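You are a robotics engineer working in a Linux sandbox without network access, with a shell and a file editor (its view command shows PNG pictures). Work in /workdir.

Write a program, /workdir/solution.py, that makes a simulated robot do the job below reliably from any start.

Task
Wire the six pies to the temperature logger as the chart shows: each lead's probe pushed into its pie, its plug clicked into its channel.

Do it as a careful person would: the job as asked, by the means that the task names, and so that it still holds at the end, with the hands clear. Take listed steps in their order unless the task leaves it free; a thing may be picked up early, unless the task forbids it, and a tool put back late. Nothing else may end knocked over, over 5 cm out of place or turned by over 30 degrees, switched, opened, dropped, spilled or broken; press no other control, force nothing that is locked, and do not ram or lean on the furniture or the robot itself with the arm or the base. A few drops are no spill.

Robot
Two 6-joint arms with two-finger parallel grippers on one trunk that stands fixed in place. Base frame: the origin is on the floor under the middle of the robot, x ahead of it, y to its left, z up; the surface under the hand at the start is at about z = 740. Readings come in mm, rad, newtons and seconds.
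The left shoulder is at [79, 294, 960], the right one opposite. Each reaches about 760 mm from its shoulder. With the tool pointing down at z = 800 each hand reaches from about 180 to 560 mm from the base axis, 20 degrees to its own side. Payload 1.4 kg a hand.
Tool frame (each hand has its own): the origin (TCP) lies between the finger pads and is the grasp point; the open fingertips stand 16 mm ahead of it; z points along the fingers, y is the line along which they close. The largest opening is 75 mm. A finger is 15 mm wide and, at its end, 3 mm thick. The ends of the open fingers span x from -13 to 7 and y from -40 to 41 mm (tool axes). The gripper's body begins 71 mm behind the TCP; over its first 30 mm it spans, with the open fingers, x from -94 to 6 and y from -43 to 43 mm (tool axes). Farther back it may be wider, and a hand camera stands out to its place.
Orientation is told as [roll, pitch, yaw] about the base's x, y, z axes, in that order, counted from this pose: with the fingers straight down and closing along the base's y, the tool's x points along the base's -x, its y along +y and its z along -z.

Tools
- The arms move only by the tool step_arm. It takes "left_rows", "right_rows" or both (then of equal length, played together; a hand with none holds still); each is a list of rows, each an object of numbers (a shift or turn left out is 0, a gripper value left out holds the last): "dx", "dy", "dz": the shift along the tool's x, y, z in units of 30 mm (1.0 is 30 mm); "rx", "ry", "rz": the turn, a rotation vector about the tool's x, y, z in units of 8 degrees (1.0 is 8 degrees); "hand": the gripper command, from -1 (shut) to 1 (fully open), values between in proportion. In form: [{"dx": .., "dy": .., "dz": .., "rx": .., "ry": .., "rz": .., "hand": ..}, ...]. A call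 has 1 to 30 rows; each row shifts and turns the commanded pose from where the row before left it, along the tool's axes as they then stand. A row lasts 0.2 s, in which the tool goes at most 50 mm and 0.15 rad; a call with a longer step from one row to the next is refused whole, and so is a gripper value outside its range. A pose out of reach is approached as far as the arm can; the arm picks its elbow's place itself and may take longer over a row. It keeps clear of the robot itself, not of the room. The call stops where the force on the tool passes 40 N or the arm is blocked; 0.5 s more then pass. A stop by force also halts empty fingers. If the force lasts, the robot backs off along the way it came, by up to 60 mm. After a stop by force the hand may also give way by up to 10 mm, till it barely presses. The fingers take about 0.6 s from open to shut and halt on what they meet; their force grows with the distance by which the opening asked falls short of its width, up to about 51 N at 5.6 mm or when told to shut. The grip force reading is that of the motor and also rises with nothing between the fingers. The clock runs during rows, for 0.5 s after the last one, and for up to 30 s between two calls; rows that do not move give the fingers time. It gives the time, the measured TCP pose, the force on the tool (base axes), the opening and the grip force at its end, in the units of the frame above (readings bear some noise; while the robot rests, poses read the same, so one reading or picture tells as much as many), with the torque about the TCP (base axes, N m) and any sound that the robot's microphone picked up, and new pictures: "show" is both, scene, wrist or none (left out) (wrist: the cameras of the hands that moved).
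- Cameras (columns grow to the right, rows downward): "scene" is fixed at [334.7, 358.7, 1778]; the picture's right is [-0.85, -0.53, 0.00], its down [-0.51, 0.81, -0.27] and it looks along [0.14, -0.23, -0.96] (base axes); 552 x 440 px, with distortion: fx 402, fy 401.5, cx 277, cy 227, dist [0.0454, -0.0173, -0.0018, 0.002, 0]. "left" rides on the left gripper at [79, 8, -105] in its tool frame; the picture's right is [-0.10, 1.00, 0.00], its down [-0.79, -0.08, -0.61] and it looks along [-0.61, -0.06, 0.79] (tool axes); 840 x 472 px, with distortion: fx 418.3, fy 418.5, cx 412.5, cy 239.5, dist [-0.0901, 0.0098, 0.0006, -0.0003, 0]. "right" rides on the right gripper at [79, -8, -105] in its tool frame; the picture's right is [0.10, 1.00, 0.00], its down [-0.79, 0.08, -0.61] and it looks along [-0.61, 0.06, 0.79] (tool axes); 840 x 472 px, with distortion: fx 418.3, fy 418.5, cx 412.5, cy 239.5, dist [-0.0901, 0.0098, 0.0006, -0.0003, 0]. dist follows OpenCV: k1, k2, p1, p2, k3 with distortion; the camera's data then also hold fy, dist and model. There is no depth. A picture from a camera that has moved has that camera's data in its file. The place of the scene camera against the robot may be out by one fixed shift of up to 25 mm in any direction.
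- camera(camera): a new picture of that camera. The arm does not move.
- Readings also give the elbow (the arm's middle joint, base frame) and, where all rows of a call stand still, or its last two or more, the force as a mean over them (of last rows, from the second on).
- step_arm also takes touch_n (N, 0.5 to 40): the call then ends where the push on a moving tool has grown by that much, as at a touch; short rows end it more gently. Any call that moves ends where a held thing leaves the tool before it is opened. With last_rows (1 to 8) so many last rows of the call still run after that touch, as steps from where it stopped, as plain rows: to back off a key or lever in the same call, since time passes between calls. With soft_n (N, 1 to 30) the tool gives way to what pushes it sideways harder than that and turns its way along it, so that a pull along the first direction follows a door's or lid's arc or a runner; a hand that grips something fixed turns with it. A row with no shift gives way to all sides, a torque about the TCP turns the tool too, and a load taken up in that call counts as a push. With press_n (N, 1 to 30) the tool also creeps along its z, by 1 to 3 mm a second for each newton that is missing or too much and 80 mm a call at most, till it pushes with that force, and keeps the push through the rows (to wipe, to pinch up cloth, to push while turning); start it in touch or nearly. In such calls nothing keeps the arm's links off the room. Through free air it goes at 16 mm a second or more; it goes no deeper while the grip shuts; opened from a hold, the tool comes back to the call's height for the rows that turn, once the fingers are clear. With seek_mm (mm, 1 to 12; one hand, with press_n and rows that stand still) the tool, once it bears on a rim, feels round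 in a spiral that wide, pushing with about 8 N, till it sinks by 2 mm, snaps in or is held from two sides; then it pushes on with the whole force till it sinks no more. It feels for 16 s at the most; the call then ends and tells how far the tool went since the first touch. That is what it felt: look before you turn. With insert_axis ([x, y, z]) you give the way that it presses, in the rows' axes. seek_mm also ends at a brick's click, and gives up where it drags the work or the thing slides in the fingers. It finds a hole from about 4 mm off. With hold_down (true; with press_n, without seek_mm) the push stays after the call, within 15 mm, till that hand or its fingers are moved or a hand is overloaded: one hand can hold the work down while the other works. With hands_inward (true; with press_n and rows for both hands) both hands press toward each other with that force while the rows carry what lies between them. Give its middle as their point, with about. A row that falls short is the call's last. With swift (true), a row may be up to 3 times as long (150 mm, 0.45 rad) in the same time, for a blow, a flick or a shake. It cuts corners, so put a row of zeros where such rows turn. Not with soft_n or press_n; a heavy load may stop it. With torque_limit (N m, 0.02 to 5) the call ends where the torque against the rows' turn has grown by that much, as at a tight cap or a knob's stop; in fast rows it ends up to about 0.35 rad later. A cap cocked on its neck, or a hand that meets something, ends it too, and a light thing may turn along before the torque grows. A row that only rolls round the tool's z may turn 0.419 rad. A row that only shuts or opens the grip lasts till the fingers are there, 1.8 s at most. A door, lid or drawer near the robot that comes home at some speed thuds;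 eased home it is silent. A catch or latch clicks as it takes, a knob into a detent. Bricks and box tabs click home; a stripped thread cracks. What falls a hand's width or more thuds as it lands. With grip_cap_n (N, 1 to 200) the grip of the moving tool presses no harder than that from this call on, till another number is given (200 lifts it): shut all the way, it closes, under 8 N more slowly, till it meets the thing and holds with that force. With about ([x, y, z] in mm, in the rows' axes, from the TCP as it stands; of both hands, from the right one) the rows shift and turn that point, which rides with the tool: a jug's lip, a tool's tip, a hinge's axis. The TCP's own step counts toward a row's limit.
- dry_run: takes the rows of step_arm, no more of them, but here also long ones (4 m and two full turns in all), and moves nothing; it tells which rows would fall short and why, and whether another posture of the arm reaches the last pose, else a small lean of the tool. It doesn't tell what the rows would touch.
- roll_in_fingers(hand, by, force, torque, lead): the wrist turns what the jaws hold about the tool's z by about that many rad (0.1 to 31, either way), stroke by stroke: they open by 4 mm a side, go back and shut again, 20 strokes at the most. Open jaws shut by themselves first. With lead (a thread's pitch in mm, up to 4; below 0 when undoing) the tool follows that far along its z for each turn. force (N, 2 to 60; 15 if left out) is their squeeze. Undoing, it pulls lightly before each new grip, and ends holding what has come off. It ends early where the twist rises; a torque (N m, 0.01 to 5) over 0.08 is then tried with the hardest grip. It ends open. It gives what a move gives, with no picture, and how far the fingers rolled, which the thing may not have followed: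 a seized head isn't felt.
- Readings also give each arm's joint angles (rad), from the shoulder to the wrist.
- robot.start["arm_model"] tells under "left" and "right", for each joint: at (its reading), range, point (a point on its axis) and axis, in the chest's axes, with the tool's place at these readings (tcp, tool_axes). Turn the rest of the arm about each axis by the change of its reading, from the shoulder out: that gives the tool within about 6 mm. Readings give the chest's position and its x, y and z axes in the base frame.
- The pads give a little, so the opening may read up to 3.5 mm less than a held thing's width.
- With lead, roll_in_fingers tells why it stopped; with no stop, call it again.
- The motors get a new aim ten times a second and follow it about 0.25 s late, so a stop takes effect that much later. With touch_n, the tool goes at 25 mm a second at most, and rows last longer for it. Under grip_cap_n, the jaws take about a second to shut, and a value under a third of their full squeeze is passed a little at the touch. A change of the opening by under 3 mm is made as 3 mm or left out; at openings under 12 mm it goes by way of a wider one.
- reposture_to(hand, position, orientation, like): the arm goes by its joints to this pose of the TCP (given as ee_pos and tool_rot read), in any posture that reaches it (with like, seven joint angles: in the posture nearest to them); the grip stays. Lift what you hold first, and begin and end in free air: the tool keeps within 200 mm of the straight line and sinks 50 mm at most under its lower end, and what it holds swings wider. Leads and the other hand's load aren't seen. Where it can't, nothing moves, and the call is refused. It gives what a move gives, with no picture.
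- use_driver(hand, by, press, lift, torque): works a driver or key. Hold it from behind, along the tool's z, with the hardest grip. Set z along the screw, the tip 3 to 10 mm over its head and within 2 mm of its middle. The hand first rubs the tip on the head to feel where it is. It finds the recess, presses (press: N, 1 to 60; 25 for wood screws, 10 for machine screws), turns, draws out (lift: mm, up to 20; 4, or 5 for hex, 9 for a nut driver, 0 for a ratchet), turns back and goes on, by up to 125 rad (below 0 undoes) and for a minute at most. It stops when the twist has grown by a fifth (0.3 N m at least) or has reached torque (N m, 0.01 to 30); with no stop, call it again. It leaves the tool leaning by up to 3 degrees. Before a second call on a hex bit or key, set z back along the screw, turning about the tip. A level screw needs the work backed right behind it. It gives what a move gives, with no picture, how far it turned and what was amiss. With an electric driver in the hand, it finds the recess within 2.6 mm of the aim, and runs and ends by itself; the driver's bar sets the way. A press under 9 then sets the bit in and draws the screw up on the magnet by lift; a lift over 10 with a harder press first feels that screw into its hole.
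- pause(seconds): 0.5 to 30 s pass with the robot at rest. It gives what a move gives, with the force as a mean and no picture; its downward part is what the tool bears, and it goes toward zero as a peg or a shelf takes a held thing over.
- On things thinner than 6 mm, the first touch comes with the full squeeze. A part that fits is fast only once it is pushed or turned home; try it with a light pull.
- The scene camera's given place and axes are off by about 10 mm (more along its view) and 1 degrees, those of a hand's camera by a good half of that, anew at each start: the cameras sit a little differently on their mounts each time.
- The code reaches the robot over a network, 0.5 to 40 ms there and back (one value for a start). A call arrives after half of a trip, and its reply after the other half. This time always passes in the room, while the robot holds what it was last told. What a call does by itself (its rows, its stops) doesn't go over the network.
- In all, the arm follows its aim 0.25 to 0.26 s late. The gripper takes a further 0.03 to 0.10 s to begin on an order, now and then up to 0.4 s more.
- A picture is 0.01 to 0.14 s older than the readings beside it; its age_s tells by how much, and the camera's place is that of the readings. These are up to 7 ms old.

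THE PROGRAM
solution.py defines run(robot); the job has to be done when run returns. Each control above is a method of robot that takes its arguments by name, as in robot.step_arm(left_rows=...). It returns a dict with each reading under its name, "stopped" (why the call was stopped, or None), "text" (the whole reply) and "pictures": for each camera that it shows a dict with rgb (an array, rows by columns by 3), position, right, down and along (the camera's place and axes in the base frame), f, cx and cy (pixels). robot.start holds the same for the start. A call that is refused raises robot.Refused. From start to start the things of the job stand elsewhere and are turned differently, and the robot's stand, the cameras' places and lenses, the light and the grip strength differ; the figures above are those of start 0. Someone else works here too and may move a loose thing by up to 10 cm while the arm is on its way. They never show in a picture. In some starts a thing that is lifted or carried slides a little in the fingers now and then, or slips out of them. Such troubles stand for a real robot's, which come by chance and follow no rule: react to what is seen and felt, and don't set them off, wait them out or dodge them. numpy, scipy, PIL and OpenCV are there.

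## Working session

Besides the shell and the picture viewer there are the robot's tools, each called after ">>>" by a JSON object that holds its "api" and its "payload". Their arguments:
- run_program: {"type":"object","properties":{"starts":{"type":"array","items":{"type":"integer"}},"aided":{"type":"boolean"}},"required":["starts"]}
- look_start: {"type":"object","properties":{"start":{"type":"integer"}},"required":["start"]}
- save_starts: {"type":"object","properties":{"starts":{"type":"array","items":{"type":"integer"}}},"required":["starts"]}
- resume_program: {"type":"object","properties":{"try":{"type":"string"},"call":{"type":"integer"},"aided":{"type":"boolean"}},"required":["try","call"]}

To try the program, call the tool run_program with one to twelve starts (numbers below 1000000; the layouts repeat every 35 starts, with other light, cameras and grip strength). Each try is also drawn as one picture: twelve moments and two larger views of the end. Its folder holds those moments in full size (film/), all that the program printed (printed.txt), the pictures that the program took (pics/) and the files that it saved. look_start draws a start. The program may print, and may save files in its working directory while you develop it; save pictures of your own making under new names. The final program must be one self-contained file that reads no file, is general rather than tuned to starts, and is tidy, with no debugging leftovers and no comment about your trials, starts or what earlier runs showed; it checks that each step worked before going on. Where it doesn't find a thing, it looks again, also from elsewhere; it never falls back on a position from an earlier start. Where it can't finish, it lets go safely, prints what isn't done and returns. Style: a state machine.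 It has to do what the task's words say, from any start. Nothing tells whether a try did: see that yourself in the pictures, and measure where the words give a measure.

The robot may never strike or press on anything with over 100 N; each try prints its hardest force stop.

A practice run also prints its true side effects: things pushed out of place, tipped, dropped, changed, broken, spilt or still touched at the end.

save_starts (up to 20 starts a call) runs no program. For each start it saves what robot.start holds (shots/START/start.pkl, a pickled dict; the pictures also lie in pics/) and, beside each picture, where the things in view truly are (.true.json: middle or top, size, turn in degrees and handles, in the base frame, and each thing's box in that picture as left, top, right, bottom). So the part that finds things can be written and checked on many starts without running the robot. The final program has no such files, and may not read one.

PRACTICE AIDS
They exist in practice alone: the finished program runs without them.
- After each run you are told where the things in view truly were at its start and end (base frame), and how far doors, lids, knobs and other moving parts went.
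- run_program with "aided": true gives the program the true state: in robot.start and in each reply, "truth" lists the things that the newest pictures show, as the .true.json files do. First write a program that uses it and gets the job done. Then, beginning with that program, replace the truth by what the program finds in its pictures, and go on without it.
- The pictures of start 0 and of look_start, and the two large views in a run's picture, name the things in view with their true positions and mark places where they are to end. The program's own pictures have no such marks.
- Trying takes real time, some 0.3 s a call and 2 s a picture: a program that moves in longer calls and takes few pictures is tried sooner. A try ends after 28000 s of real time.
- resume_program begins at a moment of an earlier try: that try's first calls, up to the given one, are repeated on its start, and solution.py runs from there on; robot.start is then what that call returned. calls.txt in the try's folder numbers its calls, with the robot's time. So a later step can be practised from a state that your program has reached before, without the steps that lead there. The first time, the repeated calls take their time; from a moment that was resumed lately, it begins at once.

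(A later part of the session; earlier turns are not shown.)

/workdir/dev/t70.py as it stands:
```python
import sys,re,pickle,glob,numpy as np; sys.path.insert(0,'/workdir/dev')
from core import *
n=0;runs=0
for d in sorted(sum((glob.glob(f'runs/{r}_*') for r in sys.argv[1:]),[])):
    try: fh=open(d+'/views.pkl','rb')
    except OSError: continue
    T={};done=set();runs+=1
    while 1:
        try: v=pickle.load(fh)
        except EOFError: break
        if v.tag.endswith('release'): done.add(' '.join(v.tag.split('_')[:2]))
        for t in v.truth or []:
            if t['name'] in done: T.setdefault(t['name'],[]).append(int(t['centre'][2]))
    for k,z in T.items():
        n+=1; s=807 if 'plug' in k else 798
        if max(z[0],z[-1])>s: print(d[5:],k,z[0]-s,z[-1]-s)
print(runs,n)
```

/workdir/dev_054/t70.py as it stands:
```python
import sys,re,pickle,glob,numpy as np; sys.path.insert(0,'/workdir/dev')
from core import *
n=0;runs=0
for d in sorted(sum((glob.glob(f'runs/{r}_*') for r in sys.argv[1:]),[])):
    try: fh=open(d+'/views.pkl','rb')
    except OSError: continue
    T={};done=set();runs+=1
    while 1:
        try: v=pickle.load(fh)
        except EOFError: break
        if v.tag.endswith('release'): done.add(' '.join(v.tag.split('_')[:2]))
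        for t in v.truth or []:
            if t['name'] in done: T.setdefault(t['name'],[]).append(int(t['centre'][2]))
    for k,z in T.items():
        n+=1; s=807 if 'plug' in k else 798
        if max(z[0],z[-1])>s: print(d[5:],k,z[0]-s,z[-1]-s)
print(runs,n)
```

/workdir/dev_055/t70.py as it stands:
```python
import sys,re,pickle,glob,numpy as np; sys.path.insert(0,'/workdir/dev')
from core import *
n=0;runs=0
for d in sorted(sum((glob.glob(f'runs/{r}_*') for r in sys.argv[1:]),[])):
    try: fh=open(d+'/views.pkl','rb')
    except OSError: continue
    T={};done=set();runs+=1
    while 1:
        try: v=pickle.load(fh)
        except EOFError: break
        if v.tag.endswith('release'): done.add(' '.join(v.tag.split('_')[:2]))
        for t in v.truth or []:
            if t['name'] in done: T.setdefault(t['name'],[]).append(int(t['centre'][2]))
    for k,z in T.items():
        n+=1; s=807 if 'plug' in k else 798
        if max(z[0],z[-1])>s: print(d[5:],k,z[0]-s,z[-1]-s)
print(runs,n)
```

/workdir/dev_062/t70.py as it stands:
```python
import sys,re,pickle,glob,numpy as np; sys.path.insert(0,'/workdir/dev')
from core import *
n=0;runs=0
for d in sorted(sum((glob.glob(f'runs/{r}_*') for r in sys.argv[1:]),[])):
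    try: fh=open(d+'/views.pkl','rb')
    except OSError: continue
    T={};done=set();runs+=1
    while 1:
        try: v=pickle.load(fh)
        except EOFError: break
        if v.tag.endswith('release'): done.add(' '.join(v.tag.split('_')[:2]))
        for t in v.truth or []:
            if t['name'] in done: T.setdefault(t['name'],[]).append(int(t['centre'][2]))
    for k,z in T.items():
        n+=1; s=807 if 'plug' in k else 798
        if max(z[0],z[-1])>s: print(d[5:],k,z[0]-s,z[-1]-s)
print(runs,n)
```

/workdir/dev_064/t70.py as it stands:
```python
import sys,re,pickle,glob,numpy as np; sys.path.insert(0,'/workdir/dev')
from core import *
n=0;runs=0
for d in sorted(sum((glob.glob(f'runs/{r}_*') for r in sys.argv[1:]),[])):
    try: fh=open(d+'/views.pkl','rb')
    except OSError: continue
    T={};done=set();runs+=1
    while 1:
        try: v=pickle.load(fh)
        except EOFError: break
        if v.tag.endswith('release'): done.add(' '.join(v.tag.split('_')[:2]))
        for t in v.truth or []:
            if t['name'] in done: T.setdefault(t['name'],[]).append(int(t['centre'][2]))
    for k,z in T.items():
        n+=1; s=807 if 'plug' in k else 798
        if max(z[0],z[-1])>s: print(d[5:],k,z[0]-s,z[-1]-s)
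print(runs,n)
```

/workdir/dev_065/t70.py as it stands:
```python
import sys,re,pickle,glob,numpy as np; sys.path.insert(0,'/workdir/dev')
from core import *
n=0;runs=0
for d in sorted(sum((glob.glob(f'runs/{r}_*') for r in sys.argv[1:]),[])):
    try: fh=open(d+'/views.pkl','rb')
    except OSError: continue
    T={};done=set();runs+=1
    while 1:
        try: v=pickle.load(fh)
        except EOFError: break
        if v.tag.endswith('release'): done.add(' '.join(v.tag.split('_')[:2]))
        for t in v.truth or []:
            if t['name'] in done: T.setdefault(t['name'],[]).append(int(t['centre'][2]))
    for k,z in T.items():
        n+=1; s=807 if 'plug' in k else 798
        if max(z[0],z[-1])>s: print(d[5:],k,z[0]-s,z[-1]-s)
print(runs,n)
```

```bash
cd /workdir; python3 dev/t70.py 066; grep -E "STATE|touch |brushed|stir|sink|caught|TROUBLE|stance|slipped|RESYNC|in hand" runs/066_start671/log.txt | awk '/black_plug_swing/{f=1} /white_probe_seek/{f=0} f' | cut -c1-135 | head -120
```

```text
066_start544 black plug 1 0
12 135
[169 149] STATE black_plug_swing cpu11
[187 170] in hand [-0.4  0.1 10.1] swing 58.9 skew -0.2 farther 2.0 q0.73 gain0.08 seen0.70 w10.4 needle 1.00
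[187 170] STATE black_plug_hover cpu12
[187 170] stance [41.6  0. ] merit -0.02
[192 174] stance [41.6  0. ] merit -0.02
[195 177] STATE black_plug_enter cpu12
[197 178] in hand [ 1.1  0.1 10.7] swing 56.1 skew -0.1 farther 1.3 q0.67 gain-0.12 seen0.74 w10.4 needle nan
[201 181] in hand [-0.6  0.1 10. ] swing 56.5 skew -0.1 farther 2.0 q0.74 gain0.01 seen0.70 w10.4 needle nan
[201 181] touch 0 miss -2.6 0.2 seen False depth -7.1 by reading [-2.6  0.2 -7.1] [1.5 1.5 1.7]
[202 186] brushed [-5.5 -2.  -7.5] [5.4 5.  1.2] cramped [0, 1, 8, 9, 10, 11, 12, 13, 14, 15]
[206 190] in hand [-0.5  0.1 10. ] swing 58.4 skew -0.2 farther 1.9 q0.72 gain0.00 seen0.69 w10.4 needle nan
[206 190] touch 1 miss 4.3 -5.9 seen False depth -5.6 by reading [ 4.3 -5.9 -5.6] [ 0. -1.  3.]
[208 192] stir -5.9 [-0.6  0.8  0.9] [2.8 2.1 3.8]
[212 196] in hand [-0.5  0.1 10. ] swing 58.7 skew -0.2 farther 1.8 q0.72 gain0.01 seen0.69 w10.4 needle nan
[212 196] touch 2 miss 3.9 -7.2 seen False depth -5.8 by reading [ 3.9 -7.2 -5.8] [-0.2 -1.5  3.6]
[214 199] stir -6.1 [ 0.4 -0.3  0.4] [3.  1.2 5.2]
[218 202] in hand [-0.5  0.1 10. ] swing 58.8 skew -0.3 farther 1.8 q0.74 gain0.01 seen0.70 w10.4 needle nan
[218 202] touch 3 miss 4.1 -5.6 seen False depth -4.8 by reading [ 4.1 -5.6 -4.8] [-7.8 -7.   6.2]
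[220 205] stir -4.8 [-0.7  0.7  0.2] [-3.8 -5.3  6. ]
[224 209] in hand [-0.6  0.1 10. ] swing 57.9 skew -0.2 farther 1.5 q0.70 gain0.01 seen0.70 w10.4 needle nan
[224 209] touch 4 miss -0.9 -6.0 seen False depth -4.7 by reading [-0.9 -6.  -4.7] [-0.4  0.   4.5]
[226 211] stir -4.2 [ 0.4 -0.4 -0.9] [-5.5 -5.4  4. ]
[230 215] in hand [-0.5  0.1 10.1] swing 58.3 skew -0.2 farther 1.3 q0.70 gain0.00 seen0.69 w10.4 needle nan
[230 215] touch 5 miss -1.2 -5.4 seen False depth -5.4 by reading [-1.2 -5.4 -5.4] [4.2 2.3 5. ]
[232 218] stir -4.3 [ 0.2 -0.8 -1.2] [-7.5 -5.5  6.1]
[236 221] in hand [-0.6  0.1 10. ] swing 57.2 skew -0.1 farther 1.4 q0.68 gain0.02 seen0.69 w10.4 needle 0.00
[236 221] touch 6 miss -0.7 -5.6 seen False depth -4.4 by reading [-0.7 -5.6 -4.4] [-6.1 -5.6  3.3]
[238 224] stir -4.1 [ 0.7 -0.8 -0.3] [-5.2 -5.6  4.3]
[242 228] in hand [-0.4  0.1 10.1] swing 58.6 skew -0.3 farther 1.1 q0.69 gain0.00 seen0.69 w10.4 needle 0.00
[242 228] touch 7 miss -1.9 -5.0 seen False depth -5.2 by reading [-1.9 -5.  -5.2] [-3.3 -2.2  3. ]
[244 230] stir -4.3 [-1.1  0.8 -0.4] [-7.  -6.7  4.4]
[245 231] STATE black_plug_hover cpu13
[245 231] stance [21.6  0. ] merit -0.12
[250 235] stance [21.6  0. ] merit -0.12
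[253 238] STATE black_plug_enter cpu14
[255 239] in hand [-0.5 -0.  10. ] swing 60.4 skew -0.1 farther 1.8 q0.70 gain-0.00 seen0.68 w10.4 needle nan
[259 242] in hand [-0.3 -0.  10.1] swing 60.0 skew -0.1 farther 0.5 q0.57 gain-0.01 seen0.67 w10.4 needle nan
[259 242] touch 0 miss -8.5 -4.9 seen False depth -12.3 by reading [ -8.5  -4.9 -12.3] [1.  0.8 5.5]
[260 247] brushed [-2.1 -0.9 -2.4] [3.5 4.2 0.5] cramped [0, 1, 2, 9, 10, 11, 12, 13, 14, 15]
[264 251] in hand [-0.9  0.1  9.9] swing 60.9 skew -0.4 farther 4.6 q0.60 gain-0.01 seen0.70 w10.4 needle nan
[264 251] touch 1 miss 2.1 0.4 seen False depth -11.7 by reading [  2.1   0.4 -11.7] [-1.1 -0.9  2.8]
[266 253] stir -12.2 [ 1.7 -1.5  0.4] [4.8 4.1 3.6]
[270 257] in hand [-0.8  0.1  9.9] swing 61.0 skew -0.4 farther 4.6 q0.64 gain0.01 seen0.70 w10.4 needle nan
[270 257] touch 2 miss -1.4 0.4 seen False depth -12.6 by reading [ -1.4   0.4 -12.6] [3.3 2.9 4.6]
[272 259] stir -11.7 [-2.8  0.5 -0.8] [-1.9 -2.9  4.7]
[276 262] in hand [-0.8  0.1  9.9] swing 60.3 skew -0.2 farther 2.1 q0.69 gain0.01 seen0.69 w10.4 needle nan
[276 262] touch 3 miss 2.8 0.1 seen False depth -12.0 by reading [  2.8   0.1 -12. ] [2.7 2.7 4.3]
[278 265] stir -12.0 [ 0.5 -0.5 -0.1] [3.3 5.  3.6]
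[282 268] in hand [-0.9  0.1  9.9] swing 61.1 skew -0.3 farther 4.4 q0.69 gain0.02 seen0.70 w10.4 needle nan
[282 268] touch 4 miss -1.2 -1.1 seen False depth -11.9 by reading [ -1.2  -1.1 -11.9] [0.7 1.2 6. ]
[284 271] stir -11.0 [-3.7 -0.1 -0.9] [-5.5 -8.2  4.7]
[288 275] in hand [-0.7  0.1 10. ] swing 60.4 skew -0.3 farther 1.7 q0.75 gain0.03 seen0.69 w10.4 needle nan
[288 275] touch 5 miss 4.3 -1.6 seen False depth -11.6 by reading [  4.3  -1.6 -11.6] [-0.7 -1.3  3. ]
[290 277] stir -11.1 [ 1.  -1.1 -0.6] [-5.2 -6.4  3. ]
[294 280] in hand [-0.9  0.1  9.9] swing 60.6 skew -0.3 farther 2.3 q0.71 gain0.04 seen0.69 w10.4 needle nan
[294 280] touch 6 miss 6.4 1.0 seen False depth -12.2 by reading [  6.4   1.  -12.2] [5.2 5.2 2.8]
[296 283] stir -11.2 [-1.2  1.4 -1. ] [-4.  -4.6  5.1]
[300 286] in hand [-1.   0.1  9.9] swing 61.1 skew -0.4 farther 4.3 q0.63 gain0.02 seen0.70 w10.4 needle nan
[300 286] touch 7 miss -5.0 -1.8 seen False depth -12.9 by reading [ -5.   -1.8 -12.9] [4.9 4.3 5.7]
[302 289] stir -11.5 [-3.2 -1.  -1.5] [-4.1 -5.7  4.8]
[303 290] STATE black_plug_hover cpu15
[303 290] stance [61.6  0. ] merit -0.12
[308 294] stance [61.6  0. ] merit -0.12
[311 297] STATE black_plug_enter cpu16
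[313 298] in hand [-0.4  0.1 10.1] swing 59.4 skew -0.1 farther 0.4 q0.76 gain0.00 seen0.69 w10.4 needle nan
[317 302] in hand [-0.9  0.1  9.9] swing 60.3 skew -0.2 farther 1.8 q0.78 gain0.01 seen0.69 w10.4 needle nan
[317 302] touch 0 miss -8.9 1.4 seen False depth -12.4 by reading [ -8.9   1.4 -12.4] [-0.5 -0.2  5.1]
[318 307] brushed [-1.8  0.4 -0.9] [ 5.8  5.3 -1.2] cramped [0, 1, 7, 8, 9, 10, 11, 12, 13, 14, 15]
[322 310] in hand [-1.   0.1  9.8] swing 60.5 skew -0.2 farther 1.9 q0.75 gain0.02 seen0.69 w10.4 needle nan
[322 310] touch 1 miss -2.2 -1.2 seen False depth -12.1 by reading [ -2.2  -1.2 -12.1] [-3.9 -3.3  4. ]
[324 313] stir -12.7 [ 0.2 -2.3  1.3] [7.4 4.  3.1]
[328 316] in hand [-1.1  0.1  9.8] swing 60.5 skew -0.1 farther 2.2 q0.78 gain0.03 seen0.69 w10.4 needle nan
[328 316] touch 2 miss -0.8 -3.0 seen False depth -12.5 by reading [ -0.8  -3.  -12.5] [5.3 4.3 2.7]
[330 319] stir -12.5 [ 0.  -0.3  0. ] [6.7 5.1 2.8]
[334 323] in hand [-1.2  0.1  9.8] swing 60.6 skew -0.1 farther 2.2 q0.75 gain0.06 seen0.69 w10.4 needle nan
[334 323] touch 3 miss 3.0 -2.0 seen False depth -11.0 by reading [  3.  -2. -11.] [-7.5 -5.8  4.4]
[336 325] stir -11.8 [1.  0.6 0.2] [-7.7 -6.2  4.9]
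[340 329] in hand [-1.1  0.1  9.8] swing 60.6 skew -0.1 farther 2.2 q0.78 gain0.04 seen0.69 w10.4 needle nan
[340 329] touch 4 miss -2.9 0.7 seen False depth -11.8 by reading [ -2.9   0.7 -11.8] [-1.6 -0.4  2.7]
[342 331] stir -11.1 [-1.9 -1.9 -0.5] [-6.8 -5.5  4.3]
[346 335] in hand [-1.2  0.   9.8] swing 60.7 skew 0.0 farther 2.2 q0.79 gain0.06 seen0.69 w10.4 needle nan
[346 335] touch 5 miss 4.5 -2.2 seen False depth -11.7 by reading [  4.5  -2.2 -11.7] [0.8 0.7 4.1]
[348 337] stir -11.6 [ 1.3  0.2 -0.7] [-1.4 -0.9  4.6]
[352 340] in hand [-1.3  0.   9.7] swing 60.6 skew 0.2 farther 2.5 q0.75 gain0.06 seen0.69 w10.4 needle nan
[352 340] touch 6 miss 5.2 -2.2 seen False depth -11.2 by reading [  5.2  -2.2 -11.2] [-0.2  0.1  3.4]
[354 343] stir -12.5 [0.5 1.2 0.6] [0.7 0.4 3.8]
[358 346] in hand [-1.2  0.   9.8] swing 60.7 skew 0.2 farther 2.3 q0.77 gain0.08 seen0.69 w10.4 needle nan
[358 346] slipped [-0.2  0.2 -1.4]
[358 346] touch 7 miss -1.3 1.6 seen False depth -12.6 by reading [ -1.3   1.6 -12.6] [0.5 0.3 4.1]
[360 349] stir -13.4 [-1.4 -2.6  0.7] [6.8 6.3 2.9]
[361 350] TROUBLE the black plug does not find its hole
[361 350] STATE black_plug_recover cpu17 [574.0, 176.0, 824.0] 7
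[377 369] STATE black_plug_retreat cpu17
[389 381] STATE choose cpu17 [485.0, -125.0, 747.0] 85
[389 381] STATE black_plug_seek cpu17
[393 384] STATE black_plug_approach cpu18 [485.0, -125.0, 747.0] 85
[396 386] STATE black_plug_pick cpu18
[408 396] STATE black_plug_lift cpu19
[410 397] in hand [ 1.1  0.2 10.2] swing 88.8 skew 1.3 farther 0.7 q0.83 gain0.08 seen0.71 w10.5 needle 0.00
[410 397] STATE black_plug_swing cpu19
[424 416] in hand [1.6 0.1 8.2] swing 55.0 skew -0.4 farther 0.9 q0.78 gain0.22 seen0.74 w10.4 needle 1.00
[424 416] STATE black_plug_hover cpu20
[424 416] stance [41.9  0. ] merit 0.30
[429 421] stance [41.9  0. ] merit 0.30
[432 423] STATE black_plug_enter cpu20
[434 424] in hand [1.7 0.1 8.2] swing 56.4 skew -0.3 farther 1.3 q0.81 gain-0.00 seen0.74 w10.4 needle nan
[438 428] in hand [1.7 0.1 8.2] swing 55.0 skew -0.2 farther 0.8 q0.72 gain-0.00 seen0.73 w10.4 needle nan
[438 428] touch 0 miss -6.0 -1.5 seen False depth -5.4 by reading [-6.  -1.5 -5.4] [1.  0.3 2.7]
[439 433] brushed [-2.3  4.1  2.9] [0.  0.1 1. ] cramped [0, 1, 2, 8, 9, 10, 11, 12, 13, 14, 15]
[443 436] in hand [1.5 0.1 8.1] swing 56.6 skew -0.4 farther 1.6 q0.83 gain-0.00 seen0.74 w10.4 needle nan
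[443 436] touch 1 miss -8.2 -3.5 seen False depth -12.8 by reading [ -8.2  -3.5 -12.8] [-0.3 -0.3  3.9]
[445 438] stir -12.2 [-1.4  0.9  0.2] [2.3 0.7 5.3]
[449 442] in hand [1.5 0.1 8.1] swing 55.8 skew -0.3 farther 1.5 q0.81 gain-0.00 seen0.73 w10.4 needle nan
[449 442] touch 2 miss -4.1 -1.5 seen False depth -13.4 by reading [ -4.1  -1.5 -13.4] [4.8 3.1 4.5]
[451 445] stir -12.4 [-1.   0.6 -1.2] [-4.9 -4.1  3.1]
[455 448] in hand [1.5 0.1 8.1] swing 55.6 skew -0.2 farther 1.5 q0.81 gain-0.00 seen0.73 w10.4 needle nan
[455 448] touch 3 miss -1.1 -0.4 seen False depth -12.5 by reading [ -1.1  -0.4 -12.5] [-1.9 -2.7  4.5]
[457 450] stir -12.5 [0.  1.8 0.1] [0.7 0.8 4.7]
[461 454] in hand [1.5 0.1 8.1] swing 55.8 skew -0.2 farther 1.5 q0.80 gain-0.00 seen0.72 w10.4 needle nan
[461 454] touch 4 miss -1.8 -0.3 seen False depth -11.7 by reading [ -1.8  -0.3 -11.7] [-8.6 -8.3  4.6]
```

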